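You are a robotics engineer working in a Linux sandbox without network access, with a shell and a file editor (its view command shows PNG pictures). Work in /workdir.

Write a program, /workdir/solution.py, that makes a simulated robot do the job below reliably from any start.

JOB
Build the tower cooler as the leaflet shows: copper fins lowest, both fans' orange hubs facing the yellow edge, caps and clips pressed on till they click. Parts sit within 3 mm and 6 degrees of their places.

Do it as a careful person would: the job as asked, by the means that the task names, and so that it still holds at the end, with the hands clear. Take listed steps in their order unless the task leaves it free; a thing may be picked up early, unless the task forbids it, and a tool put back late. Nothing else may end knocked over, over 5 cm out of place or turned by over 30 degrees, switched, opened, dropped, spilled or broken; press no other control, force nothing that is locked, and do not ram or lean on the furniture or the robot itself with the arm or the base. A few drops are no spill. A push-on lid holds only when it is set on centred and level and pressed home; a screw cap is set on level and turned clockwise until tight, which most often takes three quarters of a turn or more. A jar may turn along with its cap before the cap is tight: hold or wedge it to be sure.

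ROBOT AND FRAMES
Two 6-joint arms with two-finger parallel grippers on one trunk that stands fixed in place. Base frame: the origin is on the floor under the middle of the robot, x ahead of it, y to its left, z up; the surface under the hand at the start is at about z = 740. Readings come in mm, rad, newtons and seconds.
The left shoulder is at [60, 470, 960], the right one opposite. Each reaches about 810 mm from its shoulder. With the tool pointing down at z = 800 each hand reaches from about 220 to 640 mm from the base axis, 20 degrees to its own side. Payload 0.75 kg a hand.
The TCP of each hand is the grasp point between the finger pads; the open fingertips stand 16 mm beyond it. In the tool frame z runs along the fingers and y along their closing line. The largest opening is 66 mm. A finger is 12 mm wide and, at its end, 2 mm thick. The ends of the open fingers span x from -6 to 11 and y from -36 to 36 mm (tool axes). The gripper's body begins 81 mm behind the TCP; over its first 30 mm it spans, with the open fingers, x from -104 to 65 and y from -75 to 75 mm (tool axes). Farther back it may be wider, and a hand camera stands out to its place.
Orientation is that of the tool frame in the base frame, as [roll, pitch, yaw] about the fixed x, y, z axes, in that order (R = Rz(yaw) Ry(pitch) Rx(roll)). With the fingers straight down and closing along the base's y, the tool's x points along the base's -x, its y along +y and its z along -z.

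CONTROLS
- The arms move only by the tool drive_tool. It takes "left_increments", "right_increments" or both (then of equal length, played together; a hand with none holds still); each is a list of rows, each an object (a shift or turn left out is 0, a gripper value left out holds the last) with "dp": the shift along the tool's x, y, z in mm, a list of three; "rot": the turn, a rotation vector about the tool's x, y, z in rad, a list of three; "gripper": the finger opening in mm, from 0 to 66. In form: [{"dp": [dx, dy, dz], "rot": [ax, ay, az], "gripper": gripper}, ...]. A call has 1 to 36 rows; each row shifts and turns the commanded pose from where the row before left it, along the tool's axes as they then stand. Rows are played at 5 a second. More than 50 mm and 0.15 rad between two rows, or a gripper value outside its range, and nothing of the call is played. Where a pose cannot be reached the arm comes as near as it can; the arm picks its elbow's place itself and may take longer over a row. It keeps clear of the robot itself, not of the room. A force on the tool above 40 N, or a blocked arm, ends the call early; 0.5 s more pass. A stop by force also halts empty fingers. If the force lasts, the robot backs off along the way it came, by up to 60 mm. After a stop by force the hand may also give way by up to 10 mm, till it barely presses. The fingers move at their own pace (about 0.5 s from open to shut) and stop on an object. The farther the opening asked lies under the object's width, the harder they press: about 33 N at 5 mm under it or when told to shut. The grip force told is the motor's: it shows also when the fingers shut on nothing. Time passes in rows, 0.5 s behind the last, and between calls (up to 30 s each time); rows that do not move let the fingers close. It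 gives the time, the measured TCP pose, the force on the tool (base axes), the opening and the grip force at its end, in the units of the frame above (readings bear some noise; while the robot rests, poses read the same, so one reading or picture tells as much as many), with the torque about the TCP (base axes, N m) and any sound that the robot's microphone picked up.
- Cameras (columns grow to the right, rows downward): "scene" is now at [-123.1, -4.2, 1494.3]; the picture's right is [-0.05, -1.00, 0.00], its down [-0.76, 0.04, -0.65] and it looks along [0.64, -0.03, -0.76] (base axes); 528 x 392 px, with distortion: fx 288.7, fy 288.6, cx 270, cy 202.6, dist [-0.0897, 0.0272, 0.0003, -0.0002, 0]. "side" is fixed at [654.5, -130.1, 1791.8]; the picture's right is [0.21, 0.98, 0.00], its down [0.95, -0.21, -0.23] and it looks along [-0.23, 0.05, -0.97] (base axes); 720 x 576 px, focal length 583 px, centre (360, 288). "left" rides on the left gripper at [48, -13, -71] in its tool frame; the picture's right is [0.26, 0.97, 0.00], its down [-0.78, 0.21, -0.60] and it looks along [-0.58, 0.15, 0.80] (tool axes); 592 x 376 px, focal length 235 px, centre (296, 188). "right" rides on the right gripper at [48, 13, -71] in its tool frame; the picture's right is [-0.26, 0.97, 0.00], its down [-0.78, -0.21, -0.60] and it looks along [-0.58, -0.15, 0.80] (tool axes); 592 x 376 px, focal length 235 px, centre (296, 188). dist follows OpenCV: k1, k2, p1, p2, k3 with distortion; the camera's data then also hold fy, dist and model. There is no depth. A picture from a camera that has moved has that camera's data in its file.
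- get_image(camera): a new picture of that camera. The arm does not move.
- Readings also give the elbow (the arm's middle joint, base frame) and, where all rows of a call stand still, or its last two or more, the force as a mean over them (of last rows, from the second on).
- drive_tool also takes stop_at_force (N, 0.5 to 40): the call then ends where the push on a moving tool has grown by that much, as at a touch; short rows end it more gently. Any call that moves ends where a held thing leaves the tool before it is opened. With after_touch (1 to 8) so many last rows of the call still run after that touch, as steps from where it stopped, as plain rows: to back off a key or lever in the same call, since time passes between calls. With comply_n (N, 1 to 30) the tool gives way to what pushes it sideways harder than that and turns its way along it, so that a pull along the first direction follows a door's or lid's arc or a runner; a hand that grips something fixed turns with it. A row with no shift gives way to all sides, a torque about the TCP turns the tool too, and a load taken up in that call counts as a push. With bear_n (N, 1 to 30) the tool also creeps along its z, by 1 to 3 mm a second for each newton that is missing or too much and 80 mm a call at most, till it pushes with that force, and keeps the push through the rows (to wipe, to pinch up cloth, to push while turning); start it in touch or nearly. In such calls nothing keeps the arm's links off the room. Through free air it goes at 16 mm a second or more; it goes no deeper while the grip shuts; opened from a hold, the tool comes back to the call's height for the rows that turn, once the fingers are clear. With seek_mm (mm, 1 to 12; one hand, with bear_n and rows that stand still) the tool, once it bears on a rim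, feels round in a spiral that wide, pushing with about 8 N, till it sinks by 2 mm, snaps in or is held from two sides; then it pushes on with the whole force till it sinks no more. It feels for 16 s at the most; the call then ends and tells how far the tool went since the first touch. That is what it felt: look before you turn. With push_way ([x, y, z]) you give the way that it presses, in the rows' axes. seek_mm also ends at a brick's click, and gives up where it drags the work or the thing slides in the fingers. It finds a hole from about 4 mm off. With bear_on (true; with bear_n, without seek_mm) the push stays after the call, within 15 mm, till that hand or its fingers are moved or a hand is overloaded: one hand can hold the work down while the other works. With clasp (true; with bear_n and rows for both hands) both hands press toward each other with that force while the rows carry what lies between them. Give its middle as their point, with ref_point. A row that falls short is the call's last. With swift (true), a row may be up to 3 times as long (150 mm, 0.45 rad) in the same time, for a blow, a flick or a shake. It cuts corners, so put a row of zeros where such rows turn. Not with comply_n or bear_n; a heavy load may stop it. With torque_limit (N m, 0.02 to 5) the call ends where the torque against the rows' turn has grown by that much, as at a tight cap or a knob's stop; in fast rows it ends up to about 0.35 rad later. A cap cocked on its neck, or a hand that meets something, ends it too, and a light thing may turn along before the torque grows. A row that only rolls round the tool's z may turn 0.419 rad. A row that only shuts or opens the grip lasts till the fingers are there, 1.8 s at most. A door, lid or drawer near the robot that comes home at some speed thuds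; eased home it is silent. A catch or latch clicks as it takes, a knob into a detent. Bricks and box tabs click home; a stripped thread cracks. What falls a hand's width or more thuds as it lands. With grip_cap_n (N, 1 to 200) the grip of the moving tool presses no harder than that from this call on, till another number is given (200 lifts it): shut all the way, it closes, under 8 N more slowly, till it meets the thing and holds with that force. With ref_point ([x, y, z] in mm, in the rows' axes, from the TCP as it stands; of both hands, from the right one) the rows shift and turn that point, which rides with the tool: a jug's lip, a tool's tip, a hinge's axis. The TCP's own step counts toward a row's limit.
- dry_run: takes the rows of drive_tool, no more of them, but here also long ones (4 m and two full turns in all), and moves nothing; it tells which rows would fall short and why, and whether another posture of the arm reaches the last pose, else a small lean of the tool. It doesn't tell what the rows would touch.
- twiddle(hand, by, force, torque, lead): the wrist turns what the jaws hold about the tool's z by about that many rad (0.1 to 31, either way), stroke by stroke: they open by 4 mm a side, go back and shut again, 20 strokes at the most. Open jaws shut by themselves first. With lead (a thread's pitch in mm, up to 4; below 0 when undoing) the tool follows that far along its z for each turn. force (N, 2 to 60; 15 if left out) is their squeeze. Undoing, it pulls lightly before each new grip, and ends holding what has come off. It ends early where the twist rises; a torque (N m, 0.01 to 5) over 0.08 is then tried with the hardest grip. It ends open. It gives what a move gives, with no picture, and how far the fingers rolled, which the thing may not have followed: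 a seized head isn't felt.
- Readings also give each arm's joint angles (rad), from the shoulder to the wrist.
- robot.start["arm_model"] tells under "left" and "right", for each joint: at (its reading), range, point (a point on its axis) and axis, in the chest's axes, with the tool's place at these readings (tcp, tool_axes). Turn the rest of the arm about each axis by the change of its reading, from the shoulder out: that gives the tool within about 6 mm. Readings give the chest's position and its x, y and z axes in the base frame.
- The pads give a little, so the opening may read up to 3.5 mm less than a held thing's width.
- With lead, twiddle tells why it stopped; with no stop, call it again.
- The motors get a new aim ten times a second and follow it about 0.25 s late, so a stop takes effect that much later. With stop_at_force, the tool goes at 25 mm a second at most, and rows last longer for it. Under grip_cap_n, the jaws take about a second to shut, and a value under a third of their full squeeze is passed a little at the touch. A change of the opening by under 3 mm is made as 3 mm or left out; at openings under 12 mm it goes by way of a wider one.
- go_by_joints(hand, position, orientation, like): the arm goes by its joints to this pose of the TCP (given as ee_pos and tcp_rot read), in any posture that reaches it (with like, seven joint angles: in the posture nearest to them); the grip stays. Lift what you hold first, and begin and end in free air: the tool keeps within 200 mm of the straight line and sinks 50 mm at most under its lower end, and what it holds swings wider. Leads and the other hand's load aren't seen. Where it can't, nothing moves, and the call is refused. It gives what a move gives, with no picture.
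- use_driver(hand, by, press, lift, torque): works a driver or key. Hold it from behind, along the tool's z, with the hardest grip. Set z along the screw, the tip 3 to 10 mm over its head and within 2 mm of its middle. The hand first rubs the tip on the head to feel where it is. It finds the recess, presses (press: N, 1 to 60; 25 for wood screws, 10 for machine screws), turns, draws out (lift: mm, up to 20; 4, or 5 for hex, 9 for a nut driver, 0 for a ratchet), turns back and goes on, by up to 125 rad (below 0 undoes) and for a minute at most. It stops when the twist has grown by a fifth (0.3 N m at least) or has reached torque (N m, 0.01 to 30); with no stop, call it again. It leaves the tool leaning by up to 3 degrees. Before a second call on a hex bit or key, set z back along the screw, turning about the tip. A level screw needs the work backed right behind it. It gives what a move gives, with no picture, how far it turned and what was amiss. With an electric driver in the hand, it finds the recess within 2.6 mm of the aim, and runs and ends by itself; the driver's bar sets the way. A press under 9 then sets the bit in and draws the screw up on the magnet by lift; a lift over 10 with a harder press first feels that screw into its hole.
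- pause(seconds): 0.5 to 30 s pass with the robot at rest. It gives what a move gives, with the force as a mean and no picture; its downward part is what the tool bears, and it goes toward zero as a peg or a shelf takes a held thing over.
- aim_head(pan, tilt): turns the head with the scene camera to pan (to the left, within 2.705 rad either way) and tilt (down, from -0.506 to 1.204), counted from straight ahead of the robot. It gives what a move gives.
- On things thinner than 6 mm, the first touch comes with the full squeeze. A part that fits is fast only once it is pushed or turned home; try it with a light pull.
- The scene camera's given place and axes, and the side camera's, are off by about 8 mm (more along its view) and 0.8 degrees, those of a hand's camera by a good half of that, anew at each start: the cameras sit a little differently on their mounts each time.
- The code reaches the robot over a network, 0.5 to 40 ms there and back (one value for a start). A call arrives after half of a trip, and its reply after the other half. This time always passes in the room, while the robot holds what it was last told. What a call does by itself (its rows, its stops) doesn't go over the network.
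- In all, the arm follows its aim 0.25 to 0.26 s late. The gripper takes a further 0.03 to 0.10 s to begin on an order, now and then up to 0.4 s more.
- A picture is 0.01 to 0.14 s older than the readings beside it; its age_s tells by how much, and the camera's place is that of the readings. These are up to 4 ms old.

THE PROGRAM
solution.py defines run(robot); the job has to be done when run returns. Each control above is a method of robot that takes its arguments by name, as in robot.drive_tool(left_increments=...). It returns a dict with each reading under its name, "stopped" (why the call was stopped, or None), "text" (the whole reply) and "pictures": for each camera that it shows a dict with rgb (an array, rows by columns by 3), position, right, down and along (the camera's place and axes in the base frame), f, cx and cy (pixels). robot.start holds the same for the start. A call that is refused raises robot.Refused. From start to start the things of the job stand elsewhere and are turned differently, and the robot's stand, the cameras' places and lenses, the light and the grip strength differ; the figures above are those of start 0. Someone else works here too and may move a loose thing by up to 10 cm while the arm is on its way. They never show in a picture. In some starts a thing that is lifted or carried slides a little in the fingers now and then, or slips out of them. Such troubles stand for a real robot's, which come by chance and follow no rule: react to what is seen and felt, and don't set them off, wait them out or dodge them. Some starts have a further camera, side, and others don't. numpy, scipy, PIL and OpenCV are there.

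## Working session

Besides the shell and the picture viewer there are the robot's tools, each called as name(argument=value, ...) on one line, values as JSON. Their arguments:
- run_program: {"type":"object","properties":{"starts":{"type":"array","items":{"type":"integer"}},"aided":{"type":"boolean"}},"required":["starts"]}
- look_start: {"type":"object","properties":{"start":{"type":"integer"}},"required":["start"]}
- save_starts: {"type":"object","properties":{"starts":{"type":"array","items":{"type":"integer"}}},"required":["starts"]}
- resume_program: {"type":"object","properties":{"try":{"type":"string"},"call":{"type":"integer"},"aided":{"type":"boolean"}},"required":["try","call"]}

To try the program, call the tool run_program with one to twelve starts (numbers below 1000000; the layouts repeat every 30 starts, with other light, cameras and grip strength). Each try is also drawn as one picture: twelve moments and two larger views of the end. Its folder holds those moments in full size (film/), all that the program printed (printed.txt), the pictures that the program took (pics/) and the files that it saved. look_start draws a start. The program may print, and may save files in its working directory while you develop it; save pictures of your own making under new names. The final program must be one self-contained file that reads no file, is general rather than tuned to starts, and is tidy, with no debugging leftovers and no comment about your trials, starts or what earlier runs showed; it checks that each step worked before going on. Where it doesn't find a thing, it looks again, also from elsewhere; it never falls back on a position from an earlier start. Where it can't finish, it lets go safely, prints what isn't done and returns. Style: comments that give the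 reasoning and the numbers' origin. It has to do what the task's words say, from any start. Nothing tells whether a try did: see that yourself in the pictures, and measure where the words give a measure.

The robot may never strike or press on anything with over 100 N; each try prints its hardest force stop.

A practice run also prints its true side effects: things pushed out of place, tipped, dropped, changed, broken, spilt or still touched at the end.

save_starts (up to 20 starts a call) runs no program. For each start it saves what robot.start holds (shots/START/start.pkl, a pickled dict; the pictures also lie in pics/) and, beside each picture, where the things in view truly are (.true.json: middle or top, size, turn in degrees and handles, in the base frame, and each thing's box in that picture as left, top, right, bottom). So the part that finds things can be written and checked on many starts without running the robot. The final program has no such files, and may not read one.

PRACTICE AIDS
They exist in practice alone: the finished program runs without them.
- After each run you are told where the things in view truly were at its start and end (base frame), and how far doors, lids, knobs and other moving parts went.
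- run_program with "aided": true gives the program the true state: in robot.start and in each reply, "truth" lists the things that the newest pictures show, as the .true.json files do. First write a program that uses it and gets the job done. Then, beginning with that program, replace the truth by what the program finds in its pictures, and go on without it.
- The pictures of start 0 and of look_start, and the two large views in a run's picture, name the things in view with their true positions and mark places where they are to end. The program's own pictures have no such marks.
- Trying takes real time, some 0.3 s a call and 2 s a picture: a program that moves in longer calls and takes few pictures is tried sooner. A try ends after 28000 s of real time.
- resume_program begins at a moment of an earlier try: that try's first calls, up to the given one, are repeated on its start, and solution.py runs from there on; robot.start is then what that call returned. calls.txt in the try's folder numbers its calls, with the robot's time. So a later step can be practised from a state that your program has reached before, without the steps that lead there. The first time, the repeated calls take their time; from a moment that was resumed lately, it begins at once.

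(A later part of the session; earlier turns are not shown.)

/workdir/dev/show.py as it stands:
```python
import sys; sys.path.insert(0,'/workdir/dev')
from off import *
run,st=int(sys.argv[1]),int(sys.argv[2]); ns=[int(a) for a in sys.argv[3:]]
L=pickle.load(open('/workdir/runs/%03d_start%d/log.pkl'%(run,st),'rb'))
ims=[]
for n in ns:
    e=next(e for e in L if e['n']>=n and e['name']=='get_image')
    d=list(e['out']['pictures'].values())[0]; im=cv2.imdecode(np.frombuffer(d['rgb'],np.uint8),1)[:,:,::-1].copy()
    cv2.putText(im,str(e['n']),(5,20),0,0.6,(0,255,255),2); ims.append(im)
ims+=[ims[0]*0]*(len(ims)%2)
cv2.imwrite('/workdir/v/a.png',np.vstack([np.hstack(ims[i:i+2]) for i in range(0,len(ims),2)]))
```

```bash
cd /workdir && cat src/i_plan.py
```

```text
# ======================================================================================
# Planning: which hand takes a part, and how.  An upright tool is best.  Swinging the tips
# outward (pitch) gains up to 150 mm of reach; a grip askew turns the part as the fingers shut.
# ======================================================================================
TIP_HALF_WIDTH = 5.0
GENTLE = (0, 8, 15, 22, -10, -20)                       # degrees of pitch for putting a part on
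ANY_PITCH = GENTLE + (29, 35, 40, 45, 50, 55, -30, -40)
STEEP = (45, 40, -40)                                   # the most that keeps the hand's body off the mat
ROLL = np.arange(0, 64, 9) * DEG                        # so far the hand turns with a part that it rolls up,
TIP_UP = np.array([73, 83, 93]) * DEG                   # and then it only draws the part's top along
Way = collections.namedtuple("Way", "cost part arm grip goal blockers")


class Hold:
    """A place to pinch a part: a frame with the fingertips at its origin, the closing line along
    y and the hand along z.  Only a `true` hold is good enough for putting the part on."""

    def __init__(self, frame, width, cost=0.0, skews=(0,), true=False, spare=14.0, beyond=0.0, circular=False):
        self.frame, self.width, self.cost, self.skews, self.true = frame, width, cost, skews, true
        self.spare = spare          # how much wider the fingers open
        self.beyond = beyond        # how far pitched tips pass the place
        self.circular = circular    # whether every skew is as good as none


OVER_BAR = Hold(shift(z=17.5) @ turn(z=90 * DEG), 10, true=True)      # a clip from above


def holds(part):
    askew, lying = (0, 12, -12, 24, -24, 34, -34), turn(y=-90 * DEG)
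    if part.kind == "core":     # low down, or a pull would tip it: the copper block, a tab, a pair of rods or one rod
        found = [Hold(shift(x, 0, z), 39, abs(x) / 3, spare=16) for x, z in ((0, 23), (12, 22), (-12, 22), (22, 21), (-22, 21), (30, 21), (-30, 21))]
        found += [Hold(shift(x, 0, 17.5), 23.6, 20, spare=16) for x in (-53, 53)]
        found += [Hold(shift(0, y, 36) @ turn(z=90 * DEG), 40, 20, spare=10, beyond=5) for y in (-12, 12)]
        return found + [Hold(shift(x, y, 34) @ turn(z=np.arctan2(y, x) + a * DEG), 6, 25, spare=9, beyond=5)
                        for x, y in PIPES + POSTS for a in (-70, -50, -25, 0, 25, 50, 70)]
    if part.kind == "fan":
        return [Hold(shift(x, 0, 72), 25, abs(x), askew + (46, -46), x == 0, 20) for x in (0, 15, -15, 28, -28)]
    if part.kind == "cap":      # one on its side may lie against something, so it can be taken off its middle or by its ends
        return {0: [Hold(shift(z=4), 12, 0, range(-90, 90, 15), True, circular=True)],
                90: [Hold(shift(4.8, 0, 6) @ lying, 12, beyond=1.5)]
                + [Hold(shift(4.8, 0, z) @ lying, 12, 12, spare=8) for z in (2.5, 9.5)]
                + [Hold(shift(4.8, y, 6) @ lying @ turn(z=90 * DEG), 12.3, 20, spare=8) for y in (-3, 3)],
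                180: [Hold(shift(z=8.3) @ turn(y=np.pi), 12, 0, range(0, 360, 20), circular=True)]}[tilt_of(part.pose)]
    if part.kind == "clip":
        if tilt_of(part.pose) == 0:
            return [OVER_BAR]
        across = lying @ turn(z=90 * DEG)       # the bar beside the socket, the bar with the socket, or the socket
        return ([Hold(shift(3, y, 19.35) @ across, 9.3, 5 + abs(abs(y) - 33), askew + (46, -46), True) for y in (-33, 33, -27, 27, -39, 39, -21, 21)]
                + [Hold(shift(3, 0, 12) @ across, 24, 0, askew[:3]), Hold(shift(3, 0, 6) @ lying, 12, 25, askew[:5]),
                   Hold(shift(2, 0, 2) @ lying, 12, 35, askew[:5])])
    floor = POCKET_FLOOR if part.kind == "cradle" else 0.0
    found = [Hold(shift(x, 0, floor + 2), 44.1, abs(x), askew, abs(x) < 20) for x in (0, 12, -12, 27, -27)]
    if part.kind == "cradle":   # or one of its walls
        found += [Hold(shift(0, y, floor + 3), 3, 45, askew + (46, -46)) for y in (-49.5, 49.5)]
        found += [Hold(shift(x, y, floor + 3) @ turn(z=90 * DEG), 3.6, 55, askew[:3]) for x in (-42.3, 42.3) for y in (-35, 35)]
    return found


class Grip:
    """A hold with a turn of the hand.  `tool` is the hand's pose in the part's frame as the
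    fingers shut, and `held` the part's pose in the tool frame afterwards."""

    def __init__(self, hold, flip, pitch=0.0, skew=0.0):
        self.hold, self.pitch, self.skew = hold, pitch, 0.0 if hold.circular else skew
        frame = hold.frame @ shift(hold.beyond * np.sign(pitch) * np.cos(flip), 0, TIP_HALF_WIDTH * abs(np.sin(pitch)))
        self.tool = frame @ pointing_down(flip + skew, pitch) @ shift(*-TIP)
        self.held = inv(frame @ pointing_down(flip, pitch) @ shift(*-TIP))
        self.opening = min(WIDEST, hold.width / np.cos(self.skew) + 2 * TIP_HALF_WIDTH * abs(np.tan(self.skew)) + hold.spare)


def grips(part, pitches, true):
    """(cost, grip), cheapest first."""
    options = [(hold.cost + abs(pitch) * (1 + (pitch < 0) / 4) + 1.5 * abs(skew) * (not hold.circular), hold, flip, pitch, skew)
               for hold in holds(part) if hold.true or not true
               for skew in hold.skews if hold.circular or not true or abs(skew) <= 12
               for flip in (0, np.pi) for pitch in pitches]
    options.sort(key=lambda option: option[0])
    return ((cost, Grip(hold, flip, pitch * DEG, skew * DEG)) for cost, hold, flip, pitch, skew in options)


def posture_cost(arm, T):
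    """A stretched arm or a wrist near its stops leaves little room for corrections."""
    q = arm.joints_for(T)
    return max(0.0, arm.stretch(T) - REACH + 25) / 3 + 2 * abs(q[5]) + 10 * max(0.0, abs(q[5]) - 2.3) + 3 * abs(q[3])


def can_work(arm, T, rise):
    """Whether the hand gets to a pose and straight up from it."""
    return arm.reaches(T, 6) and arm.reaches(shift(z=rise) @ T, 4) and abs(arm.joints_for(T)[5] - arm.joints_for(shift(z=rise) @ T)[5]) < 1


def ground_points(kind, pose):
    """Points about 12 mm apart under a part that lies square to the axes."""
    corners = corners_of(kind, pose)
    return lattice(*(np.linspace(a, b, int((b - a) / 12) + 2) for a, b in zip(corners.min(0)[:2], corners.max(0)[:2])), 0)


def half_size(kind, pose):
    """A level frame on the mat under a part's middle, and the part's half length and half width in it."""
    frame = shift(*centre_of(kind, pose)[:2], TABLE) @ turn(z=heading(pose, level_axis(pose)))
    return frame, np.abs(carry(inv(frame), corners_of(kind, pose))).max(0) * (1, 1, 0)


def pushed(kind, pose, point, stroke):
    """Where a part ends if a point of it is pushed along.  The friction under it is taken to act
    on a ring at the mean distance of its underside from its middle."""
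    frame, half = half_size(kind, pose)
    centre, spread, move = frame[:3, 3], half @ half / 3.5, np.eye(4)
    for _ in range(8):
        pivot = carry(move, centre)
        lever = np.cross(UP, carry(move, point) - pivot)
        spin = lever @ stroke / 8 / (spread + lever @ lever)
        move = shift(*pivot + stroke / 8 - spin * lever) @ turn(z=spin) @ shift(*-pivot) @ move
    return move @ pose


def lies_on(upper, lower):
    """Whether lifting one part would disturb another.  Between two that only touch, a small
    or a higher one counts as the upper."""
    def rank(part):
        return part.kind in ("cap", "clip"), middle(part)[2]

    if "core" in (upper.kind, lower.kind) or norm(upper.pose[:3, 3] - lower.pose[:3, 3]) > 130 or rank(upper) <= rank(lower):
        return False
    points = carry(upper.pose, SHAPES[upper.kind].edges[:, :3])
    return any(SHAPES[lower.kind].depth(carry(inv(lower.pose), points - rise * UP)).max() > 0 for rise in (4, 10, 20))


class Planner(Bench):
    def in_the_way(self, T, opening, but=None, margin=2.0, under=()):
        """The parts that the hand would touch on coming down to pose T; None if it would touch the bench
        or (beyond doubt, on a grid this coarse) a prop, or if its body would come low over things that are not known."""
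        points, body = carry(T, hand_points(opening)), carry(T, HAND_BODY)
        unknown = ~self.mat[cells(body[body[:, 2] < TABLE + 26])]
        if (points[:, 2].min() < TABLE - 1.5 or self.leeway_of(points) < margin - 5
                or body[:, 2].min() < TABLE + 9 or unknown.sum() > 0.1 * len(unknown)):
            return None
        touched = []
        for part in self.standing(but):
            near = points[(norm(points[:, :2] - part.pose[:2, 3], axis=1) < 95) & (points[:, 2] < CRUISE)]
            near = np.vstack([near + rise * UP for rise in (0, 5, 12)])
            if len(near) and self.shape_of(part).depth(carry(inv(part.pose), near)).max() > (1.0 if part in under else -margin):
                touched.append(part)
        return touched

    def lying_on(self, part):
        return [p for p in self.loose if p is not part and lies_on(p, part)]

    def picks(self, arm, part, pitches=ANY_PITCH, true=False, limit=14):
        """The arm's cheapest ways to take a part: (cost, grip, parts to clear away first)."""
        found, shape = [], self.shape_of(part)
        if norm(part.pose[:2, 3] - arm.shoulder[:2]) > REACH + HAND:
            return found
        under = [p for p in self.loose if p is not part and lies_on(part, p)] + [self.core] * int(part.pose[2, 3] > TABLE + 20)
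        for cost, grip in grips(part, pitches, true):
            T = part.pose @ grip.tool
            if (not can_work(arm, T, 25) or shape.depth(carry(grip.tool, hand_points(grip.opening))).max() > -1.0
                    or (part is self.core and not clears_rods(grip.tool, grip.opening))):
                continue
            blockers = self.in_the_way(T, grip.opening, part, under=under)
            if blockers is not None and not set(blockers) & {self.core, *under}:
                failures = sum(norm(offset(tool, grip.tool) * (1, 1, 1, 20, 20, 20)) < 8 for tool in part.failed)
                crowding = max(6 - self.leeway_of(carry(T, finger_points(grip.opening))), 0)
                found.append((cost + posture_cost(arm, T) + 80 * len(blockers) + 25 * failures + 8 * crowding, grip, blockers))
                limit -= not (blockers or crowding)
                if not limit:
                    break
        return sorted(found, key=lambda pick: pick[0])

    def best_goal(self, arm, held, width, goals, rise, part=None, bound=np.inf):
        """Of the goals (cost, pose), cheapest first, the best for a part held this way: (cost, pose)."""
        best, tool = (bound, None), inv(held)
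        for cost, goal in goals:
            T = goal @ tool
            if cost >= best[0]:
                break
            if T[2, 2] < -0.55 and can_work(arm, T, rise) and cost + posture_cost(arm, T) < best[0]:
                if self.in_the_way(T, width + 6, part, 0.3) == []:
                    best = cost + posture_cost(arm, T), goal
        return best

    def plan(self, part, goals, rise, pitches=ANY_PITCH, true=False):
        """The cheapest way to bring a part to one of the goals, or None."""
        best, way = np.inf, None
        for arm in self.arms:
            for cost, grip, blockers in self.picks(arm, part, pitches, true, 40 if true else 14):
                more, goal = self.best_goal(arm, grip.held, grip.hold.width, goals, rise, part, best - cost)
                if goal is not None:
                    best, way = cost + more, Way(cost + more, part, arm, grip, goal, blockers)
        return way

    def brushed(self, arm, part, start, end, in_hole=False):
        """The other parts that the shut hand would touch while it pushes a part; None if it cannot make that push."""
        if not (can_work(arm, start, 25) and arm.reaches(end, 3)):
            return None
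        touched = set()
        for share in (0, 1, 0.5, 0.25, 0.75):
            near = self.in_the_way(start + share * (end - start), 0, part if share or in_hole else None)
            if near is None or part in near or self.core in near:
                return None
            touched.update(near)
        return list(touched)

    def best_push(self, arm, part, cost_at, height=2.0):
        """The push, this high above the mat, that lowers cost_at(the part's pose) most; or None.  The fingertips' lower
        corner goes beside the part, behind a clip's bar, or into a hole.  In place of a grip, this way has the hand's two poses."""
        frame, half = half_size(part.kind, part.pose)
        inward, room = unit((arm.shoulder - frame[:3, 3]) * (1, 1, 0)), self.room([part])
        contacts = [(carry(frame, (normal + along * np.cross(UP, normal)) * half + height * UP), -frame[:3, :3] @ normal, (9, 15))
                    for normal in np.array([(1, 0, 0), (0, 1, 0), (-1, 0, 0), (0, -1, 0)]) for along in (-0.8, 0, 0.8)]
        if part.kind == "clip":
            contacts += [(carry(part.pose, (0, y, 19)) * (1, 1, 0) + (TABLE + 5) * UP, inward, (15, 19)) for y in (-36, -26, -16, 16, 26, 36)]
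        elif part.kind not in ("fan", "cap") and not part.awkward:
            deck = CRADLE_DECK if part.kind == "cradle" else PLATE
            contacts += [(carry(part.pose, (x, y, deck - 3.5)), inward, (0,)) for x, y in PIPES + POSTS]
        best = Way(cost_at(part.pose) - 4, *[None] * 5)
        for (point, way, backs), stroke in itertools.product(contacts, (70, 50, 30, 15)):
            pose = pushed(part.kind, part.pose, point, stroke * way)
            cost = cost_at(pose) if room[cells(corners_of(part.kind, pose))].min() > 3 else np.inf
            for back, pitch in itertools.product(backs, np.array((0, 29, 35, 40, 44, 48)) * DEG):
                T = pointing_down(np.arctan2(-inward[1], -inward[0]), pitch) @ shift(*-TIP - (TIP_HALF_WIDTH, 0, 0))
                start, end = shift(*point - back * way) @ T, shift(*point + stroke * way) @ T
                near = self.brushed(arm, part, start, end, not back) if cost < best.cost and (back or pitch) else None
                if near is not None:
                    more = sum(40 if other.kind == "fan" else 5 for other in near)      # a fan falls easily
                    best = min(best, Way(cost + more, part, arm, (start, end), pose, near), key=lambda option: option.cost)
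        return best if best.part and corners_of(part.kind, part.pose)[:, 2].min() < TABLE + 4 else None

    def push_into_reach(self, part):
        """The push that does most to bring a grip within reach, or None."""
        arm, tools = self.nearest_arm(middle(part)), [Grip(hold, flip, 45 * DEG).tool for hold in holds(part) for flip in (0, np.pi)]
        return self.best_push(arm, part, lambda pose: min(arm.stretch(pose @ tool) for tool in tools) + norm(centre_of(part.kind, pose) - arm.shoulder) / 2)

    def push_clear(self, part):
        """The push that does most to get a part away from the others, and nearer if it is far; or None."""
        room = self.room([part])

        def cost_at(pose):
            far = min(norm(pose[:2, 3] - arm.shoulder[:2]) for arm in self.arms) - 560
            return max(far, 0) / 3 - 3 * min(room[cells(corners_of(part.kind, pose))].min(), 25)

        return min(filter(None, (self.best_push(arm, part, cost_at) for arm in self.arms)), key=lambda way: way.cost, default=None)

    def best_roll(self, part, pose, room):
        """The best way to roll a part that lies flat at this pose up onto an edge, or None.  In place of
        a grip, it has the frame of that edge and the hand's poses in it."""
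        (frame, half), top = half_size(part.kind, pose), corners_of(part.kind, pose)[:, 2].max()
        thickness, ways = 25 if part.kind == "fan" else 22, []
        for quarter, flip, pitch, arm in itertools.product(range(4), (0, np.pi), (0, 12, 24, 35, -15), self.arms):
            width, length = np.roll(half[:2], quarter)
            edge = shift(z=top - thickness - TABLE) @ frame @ turn(z=quarter * np.pi / 2) @ shift(y=-length)
            # One fingertip goes 8 mm down the side, and the other as far across the top as it can.
            hand = shift(0, -31.5, TIP_HALF_WIDTH * abs(np.sin(pitch * DEG))) @ pointing_down(flip, pitch * DEG) @ shift(*-TIP)
            hands = [turn(x=angle) @ shift(0, 2 * length, thickness - 8) @ turn(x=-7.3 * DEG - max(angle - ROLL[-1], 0)) @ hand
                     for angle in (*ROLL, *TIP_UP)]
            poses = [edge @ T for T in hands]
            if (can_work(arm, poses[0], 35) and all(arm.reaches(T, 10) for T in poses)
                    and np.abs(np.diff([arm.joints_for(T) for T in poses], axis=0)).max() < 0.6):
                near = [self.in_the_way(T, WIDEST, part) for T in poses]
                landing = room[cells(carry(edge, lattice(np.linspace(-width, width, 5), (-10, -20, -32), 0)))].min()
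                if None not in near and self.core not in sum(near, []) and landing > 0:
                    near, failures = list(set(sum(near, []))), sum(norm(offset(T, poses[0])) < 15 for T in part.failed)
                    cost = abs(pitch) + length + max(posture_cost(arm, T) for T in poses) + 80 * len(near) + 25 * failures
                    ways.append(Way(cost, part, arm, (edge, hands), None, near))
        return min(ways, key=lambda way: way.cost, default=None)

    def push_to_roll(self, part):
        """The push that does most to bring a part that lies flat to where it can be rolled, or None.
        That takes some room, and a place within 480 mm of a shoulder."""
        room, stretch = self.room([part]), np.min([norm((BENCH - arm.shoulder)[:, :2], axis=1) for arm in self.arms], axis=0)
        drawbacks = np.maximum(stretch - 480, 0) + np.maximum(330 - BENCH[:, 0], 0) + 3 * np.maximum(85 - room.ravel(), 0)

        def cost_at(pose):
            roll = self.best_roll(part, pose, room)
            return roll.cost if roll else 300 + (drawbacks + norm((BENCH - centre_of(part.kind, pose))[:, :2], axis=1) / 2).min()

        return min(filter(None, (self.best_push(arm, part, cost_at, 15) for arm in self.arms)), key=lambda way: way.cost, default=None)

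    def best_shove(self, part):
        """The best push that knocks a part over the right way or off what it leans on, or None.
        Its grip is as with best_push."""
        points, room, ways = carry(part.pose, SHAPES[part.kind].edges[:, :3]), self.room([part]), []
        top, face = points[:, 2].max() - 6, part.pose[:3, {"fan": 1, "clip": 0}.get(part.kind, 2)]
        # Near its top is best, but there the tower may be in the way.
        for height, angle in itertools.product((top, min(top, middle(part)[2])), np.arange(0, 360, 30) * DEG):
            way, layer = np.array([np.cos(angle), np.sin(angle), 0]), points[np.abs(points[:, 2] - height) < 7]
            before, after = (self.tower.depth(carry(inv(self.core.pose), points + d * way)).max() for d in (0, 25))
            if after > max(before, 0) + 3:      # it would be jammed against the tower
                continue
            stroke = 30 - ((layer - layer.mean(0)) @ way).min()
            point = np.r_[layer.mean(0)[:2], height] + (30 - stroke) * way
            # A cradle has to fall onto its underside.
            falls = -face @ way if part.kind == "cradle" and face[2] > -0.5 else abs(face @ way)
            there = middle(part) + 60 * way
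            cost = (4 * (top - height) - 200 * falls - 2 * min(room[cells(there)], 70) + 4 * max(self.brink - there[0], 0)
                    + min(norm((there - arm.shoulder)[:2]) for arm in self.arms) / 3)
            for arm, pitch, yaw in itertools.product(self.arms, np.array((0, 20, 35, 45, -25)) * DEG, (0, -1.3, 1.3)):
                T = pointing_down(np.arctan2(*(point - arm.shoulder)[1::-1]) + yaw, pitch) @ shift(*-TIP)
                start, end = shift(*point - 16 * way) @ T, shift(*point + stroke * way) @ T
                near = self.brushed(arm, part, start, end)
                if near is not None:
                    failures = sum(norm((T - start)[:3, 3]) < 20 for T in part.failed)
                    ways.append(Way(cost + 30 * abs(pitch) + 10 * abs(yaw) + 80 * (len(near) + failures), part, arm, (start, end),
                                    shift(*40 * way) @ part.pose, near))
        return min(ways, key=lambda way: way.cost, default=None)

    # ---- room on the mat
    def room(self, but=(), reserved=NOWHERE):
        """For each cell, the distance to the nearest thing, if the parts in `but` were gone."""
        bare = self.mat.copy()
        for part in but:
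            bare |= footprint(part.kind, part.pose, 12 if part.kind in ("fan", "core") else 8) & (self.leeway > 0)
        for part in self.standing():
            if part not in but:
                bare &= ~footprint(part.kind, part.pose, 12 if part.kind in ("fan", "core") else 0)
        return depth_in(bare & ~reserved)

    def spots(self, part, rest, reserved=NOWHERE):
        """All (cost, pose) at which a part can rest on bare mat; it is better with room around it, near by, and off the brink."""
        outline, room, found = ground_points(part.kind, rest), self.room(reserved=reserved), []
        places = lattice(np.arange(270, 620, 10), np.arange(-450, 300, 10), 0)
        drawbacks = norm(places[:, :2] - part.pose[:2, 3], axis=1) / 50 + np.maximum(self.brink - places[:, 0], 0) / 5
        for yaw in np.arange(0, 360, 20) * DEG:
            spare, pose = room[cells(places[:, None] + carry(turn(z=yaw), outline))].min(1), turn(z=yaw) @ rest
            costs = 2 * np.maximum(22 - spare, 0) + drawbacks
            found += [(cost, shift(*place) @ pose) for cost, place in zip(costs[spare >= 8], places[spare >= 8])]
        return found

    def handy_spots(self, part, rest, reserved=NOWHERE, arm=None):
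        """The best of those spots that an upright hand (the right one, if none is named) reaches easily."""
        shoulder = (arm or self.arms[1]).shoulder[:2]
        spots = [(cost + max(norm(pose[:2, 3] - shoulder) - 500, 0) / 3, pose) for cost, pose in self.spots(part, rest, reserved)]
        return sorted(spots, key=lambda spot: spot[0])[:900]

    def relay_spots(self, part, finals):
        """The best spots at which one of these (cost, arm, grip) can take a part."""
        spots = self.spots(part, on_mat(part.kind, tilt_of(part.pose)))
        poses = np.array([pose for _, pose in spots]).reshape(-1, 4, 4)
        first = self.nearest_arm(part.pose[:3, 3])
        base = np.maximum(norm(poses[:, :2, 3] - first.shoulder[:2], axis=1) - 540, 0) / 3 + [cost for cost, _ in spots]
        options, goals = [], {}
        for cost, arm, grip in finals:
            stretch = norm((poses @ grip.tool @ (0, 0, -HAND, 1))[:, :3] - arm.shoulder, axis=1)
            options += [(cost + base[k] + max(stretch[k] - REACH + 40, 0) / 2, k, arm, grip) for k in np.flatnonzero(stretch < REACH - 15)]
        for cost, k, arm, grip in sorted(options, key=lambda option: option[0])[:3000]:
            T = poses[k] @ grip.tool
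            if len(goals) < 300 and k not in goals and arm.reaches(T, 20) and self.in_the_way(T, grip.opening, part, 5) == []:
                goals[k] = cost + posture_cost(arm, T), poses[k]
        return sorted(goals.values(), key=lambda goal: goal[0])
```

```bash
cd /workdir && sed -n '240,380p' runs/059_start208/debug.txt | cut -c1-200
```

```text
 494    heard: snap
 494    push 6 [ 0.08 -0.06 -0.32] [2.8, 3.1, 9.8] 10.6 True
 496   STEP 11 cap
 498    heights [0.77, 0.77, 0.54] 0
 498    measure cap 0.77 67 [ -1.88   5.87   5.98  55.51  76.76 -55.29] 
 500    heights [0.81, 0.81, 0.44] 0
 500    measure cap 0.81 68 [ -1.65   5.81   6.09  55.04  77.3  -54.54] 
 500 Once more, as the cap lies otherwise than it seemed.
 503    heights [0.48, 0.47, 0.56] 0
 503    measure cap 0.56 85 [-8.09  4.27 -3.18  4.37 -0.42  0.02] 
 505    heights [0.53, 0.43, 0.54] 8
 505    measure cap 0.53 88 [ 0.02  0.7  -0.54  1.56 -0.36  0.02] 
 509    pick cap right pitch 0 skew 0 miss [-0.93 -0.26  0.25] width 0.0 12 25.1
 510 Once more, as the fingers missed the cap.
 517    examine cap [ 394.24 -327.74  747.5 ] 0 [[(0.8, True), (0.8, False)], [(0.8, True)], [(0.8, True)]] 0.0
 519    heights [0.73, 0.74, 0.55] 0
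 519    measure cap 0.73 64 [ 0.02  0.69  0.35 -0.95  0.04 -0.01] 
 521    heights [0.82, 0.82, 0.45] 0
 521    measure cap 0.82 64 [-0.09  0.18  0.26 -1.43  0.24 -0.02] 
 525 Once more, as the fingers met something beside the cap.
 526    push along cap [  0.27  -6.58 -39.45  -0.    -0.    -0.  ]
 532 Once more, as the cap had to be pushed free.
 539    examine cap [ 378.08 -296.24  746.97] 0 [[(0.8, True), (0.8, False)], [(0.8, True)], [(0.8, True)]] 0.0
 539    push along cap [  0.27  -6.58 -39.45  -0.    -0.    -0.  ]
 545 Once more, as the cap had to be pushed free.
 552    examine cap [ 352.61 -271.77  747.23] 0 [[(0.8, True), (0.8, False)], [(0.8, True)], [(0.8, True)]] 0.0
 552    push along cap [-0.27  6.58 39.45 -0.   -0.   -0.  ]
 558 Once more, as the cap had to be pushed free.
 565    examine cap [ 376.42 -284.77  746.92] 0 [[(0.8, True), (0.8, False)], [(0.8, True)], [(0.8, True)]] 0.0
 565    push along cap [-34.64 -20.     0.     0.     0.     0.  ]
 571 Once more, as the cap had to be pushed free.
 578    examine cap [ 352.96 -301.72  747.39] 0 [[(0.8, True), (0.8, False)], [(0.8, True)], [(0.8, True)]] 0.0
 578    push along cap [40. -0.  0.  0.  0.  0.]
 584 Once more, as the cap had to be pushed free.
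 591    examine cap [ 381.89 -310.06  747.9 ] 0 [[(0.8, True), (0.8, False)], [(0.8, True)], [(0.8, True)]] 0.0
 591    push along cap [40.  0.  0.  0.  0.  0.]
 597 Once more, as the cap had to be pushed free.
 604    examine cap [ 421.63 -302.94  747.68] 0 [[(0.8, True), (0.8, False)], [(0.8, True)], [(0.8, True)]] 0.0
 604    push along cap [-40.  -0.   0.   0.   0.   0.]
 610 Once more, as the cap had to be pushed free.
 617    examine cap [ 381.55 -308.59  747.24] 0 [[(0.8, True), (0.8, False)], [(0.8, True)], [(0.8, True)]] 0.0
 617    push along cap [-34.64 -20.     0.     0.     0.     0.  ]
 623 Once more, as the cap had to be pushed free.
 630    examine cap [ 345.14 -318.06  747.13] 0 [[(0.8, True), (0.8, False)], [(0.8, True)], [(0.8, True)]] 0.0
 630    push along cap [34.64 20.    0.    0.    0.    0.  ]
 636 Once more, as the cap had to be pushed free.
 643    examine cap [ 373.13 -310.81  747.33] 0 [[(0.8, True), (0.8, False)], [(0.8, True)], [(0.8, True)]] 0.0
 643    push along cap [  0.01 -40.     0.     0.     0.    -0.  ]
 649 Once more, as the cap had to be pushed free.
 656    examine cap [ 384.97 -340.55  748.33] 0 [[(0.8, True), (0.8, False)], [(0.8, True)], [(0.8, True)]] 0.0
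 658    heights [0.37, 0.37, 0.38] 0
 658    measure cap 0.37 78 [ 0.01  1.06 -0.04  0.09  0.11 -0.  ] 
 658 Once more, as the cap is not where it was.
 665    examine cap [ 385.08 -340.71  748.36] 0 [[(0.8, True), (0.8, False)], [(0.8, True)], [(0.8, True)]] 0.0
 667    heights [0.51, 0.51, 0.52] 0
 667    measure cap 0.51 78 [ 1.7   4.07  0.02  0.07  0.07 -0.  ] 
 669    heights [0.6, 0.61, 0.45] 0
 669    measure cap 0.6 89 [ -4.08   1.78   6.01  40.55  82.64 -40.61] 
 669 Once more, as the cap lies otherwise than it seemed.
 670    push along cap [ -0.04  24.47 -31.64  -0.    -0.     0.  ]
 676 Once more, as the cap had to be pushed free.
 683    examine cap [ 377.68 -304.2   747.34] 0 [[(0.8, True), (0.8, False)], [(0.8, True)], [(0.8, True)]] 0.0
 683    push along cap [ -0.04  24.47 -31.64  -0.    -0.     0.  ]
 689 Once more, as the cap had to be pushed free.
 696    examine cap [ 393.02 -288.18  747.01] 0 [[(0.8, True), (0.8, False)], [(0.8, True)], [(0.8, True)]] 0.0
 696    push along cap [-34.64 -19.99   0.     0.     0.    -0.  ]
 702 Once more, as the cap had to be pushed free.
 709    examine cap [ 357.85 -308.06  747.52] 0 [[(0.8, True), (0.8, False)], [(0.8, True)], [(0.8, True)]] 0.0
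 709    push along cap [ 19.99 -34.64   0.     0.     0.    -0.  ]
 715 Once more, as the cap had to be pushed free.
 722    examine cap [ 376.29 -337.9   747.79] 0 [[(0.8, True), (0.8, False)], [(0.8, True)], [(0.8, True)]] 0.0
 722    push along cap [34.64 19.99  0.    0.    0.   -0.  ]
 728 Once more, as the cap had to be pushed free.
 735    examine cap [ 407.29 -330.25  748.47] 0 [[(0.8, True), (0.8, False)], [(0.8, True)], [(0.8, True)]] 0.0
 737    heights [0.75, 0.75, 0.5] 0
 737    measure cap 0.75 66 [  2.86   5.35   5.98  78.79  62.01 -78.71] 
 739    heights [0.78, 0.77, 0.3] 0
 739    measure cap 0.78 66 [  0.79   5.91   5.99  77.33  63.53 -76.87] 
 739 Once more, as the cap lies otherwise than it seemed.
 742    heights [0.78, 0.78, 0.64] 0
 742    measure cap 0.78 59 [ 0.02 -0.32  0.07  0.55 -0.13  0.03] 
 744    heights [0.85, 0.85, 0.48] 0
 744    measure cap 0.85 66 [-0.07 -0.15 -0.04 -1.01  0.03  0.01] 
 748    pick cap right pitch 15 skew 0 miss [ 1.91 -0.95 -0.15] width 10.6 12 32.1
 750    load cap 0.86 25 [-0.02 -0.07  0.61 -0.07  0.48  0.02]
 752    load cap 0.82 24 [-0.02  0.05  0.25 -0.12  0.12  0.02]
 754    put miss [0.81 1.23 7.08]
 754 Once more, as something lies where the cap was to go.
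 757    load cap 0.92 24 [ 0.02  0.06 -0.26  0.28 -0.17 -0.05]
 759    put miss [ 0.84  0.19 -0.67]
 763    heights [0.86, 0.86, 0.53] 0
 763    measure cap 0.86 66 [-0.08  0.49 -0.21  1.2   0.49  0.01] 
 765    heights [0.7, 0.7, 0.69] 0
 765    measure cap 0.7 91 [ 0.12 -1.27 -0.73  0.26 -1.01 -0.01] 
 767    heights [0.58, 0.59, 0.37] 0
 767    measure cap 0.58 91 [ 0.04  1.19  0.4   2.25 -1.2  -0.02] 
 771    pick cap right pitch 0 skew 0 miss [0.23 0.09 0.27] width 11.8 12.3 33.2
 773    load cap 0.88 17 [-0.19 -0.1   0.21 -0.34  0.03 -0.02]
 775    load cap 0.76 17 [ 0.14  0.01 -0.17  0.05 -0.07  0.01]
 777    put miss [-0.47 -0.22  6.95]
 777 Once more, as something lies where the cap was to go.
 780    load cap 0.8 17 [0.07 0.01 0.03 0.38 0.04 0.01]
 782    put miss [-0.66  0.1  -0.91]
 786    heights [0.61, 0.61, 0.43] 0
 786    measure cap 0.61 91 [ 0.09 -0.1   0.41  2.47 -0.88 -0.01] 
 788    heights [0.63, 0.63, 0.6] 0
 788    measure cap 0.63 89 [-0.13  0.3  -0.6  -1.71  0.72  0.01] 
 790    heights [0.7, 0.7, 0.45] 0
 790    measure cap 0.7 89 [-0.04 -0.32 -0.12 -1.99  0.75  0.02] 
 794    pick cap right pitch 0 skew 0 miss [ 0.5 -0.8  0.9] width 10.6 12 32.3
 796    load cap 0.79 40 [-0.12 -0.06 -0.15 -0.34 -0.16  0.  ]
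 799    load cap 0.87 40 [-0.05 -0.05 -0.05  0.16  0.18  0.02]
 801    put miss [ 1.12  1.06 -0.12]
 805    heights [0.74, 0.74, 0.49] 0
 805    measure cap 0.74 88 [ 0.04 -0.63 -0.09 -0.31 -0.24 -0.01] 
 807    heights [0.68, 0.68, 0.57] 0
 807    measure cap 0.68 42 [-0.    0.03  0.35  0.04  0.23  0.  ] 
 809    heights [0.67, 0.67, 0.43] 0
 809    measure cap 0.67 62 [-0.09  0.38  0.51  0.66  0.55  0.01] 
 813    pick cap right pitch 0 skew 0 miss [ 0.35 -0.29  0.86] width 11.8 12.3 33.4
 815    load cap 0.82 14 [ 0.34  0.05  0.47 -0.15  0.19  0.03]
 817    load cap 0.71 14 [-0.06 -0.    0.01  0.1  -0.01 -0.  ]
 819    put miss [ 2.36 -0.29 -0.3 ]
 823    heights [0.62, 0.62, 0.44] 0
 823    measure cap 0.62 62 [-0.1  -0.87  0.24  1.13  0.28  0.  ] 
 825    heights [0.58, 0.58, 0.56] 0
 825    measure cap 0.58 91 [  0.04  -5.04   6.74 -80.88  -0.37  -0.06] 
 827    heights [0.67, 0.67, 0.42] 0
 827    measure cap 0.67 64 [-0.02 -1.06 -1.85 -0.94  0.19 -0.01] 
 831    pick cap right pitch 0 skew 0 miss [ 0.29  1.13 -1.16] width 10.6 12 33.5
 833    load cap 0.68 23 [-0.61  0.09 -0.01 -0.19  0.22 -0.01]
 836    load cap 0.89 23 [ 0.16  0.05 -0.02  0.08 -0.05 -0.  ]
 838    put miss [-1.28 -1.27 -0.19]
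 842    heights [0.84, 0.84, 0.48] 0
 842    measure cap 0.84 63 [-0.06  0.01  0.16  1.25  0.38  0.  ] 
 844    heights [0.63, 0.64, 0.44] 0
 844    measure cap 0.63 64 [ 0.03  0.04  0.19  0.51 -0.23  0.  ] 
 846    heights [0.85, 0.85, 0.42] 0
 846    measure cap 0.85 64 [-0.04 -0.07 -0.2  -1.15  0.04 -0.02] 
 850    pick cap right pitch 0 skew 0 miss [ 0.02 -0.87 -0.12] width 10.6 12 33.2
 852    load cap 0.76 34 [-0.23  0.13  0.01  0.15 -0.06 -0.02]
```

```bash
cd /workdir && python dev/show.py 59 208 497 499 502 508 523 534 547 657 668 738 >/dev/null 2>&1; ls -la v/a.png
```

```text
-rw-r--r-- 1 agent agent 2466699 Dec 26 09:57 v/a.png
```

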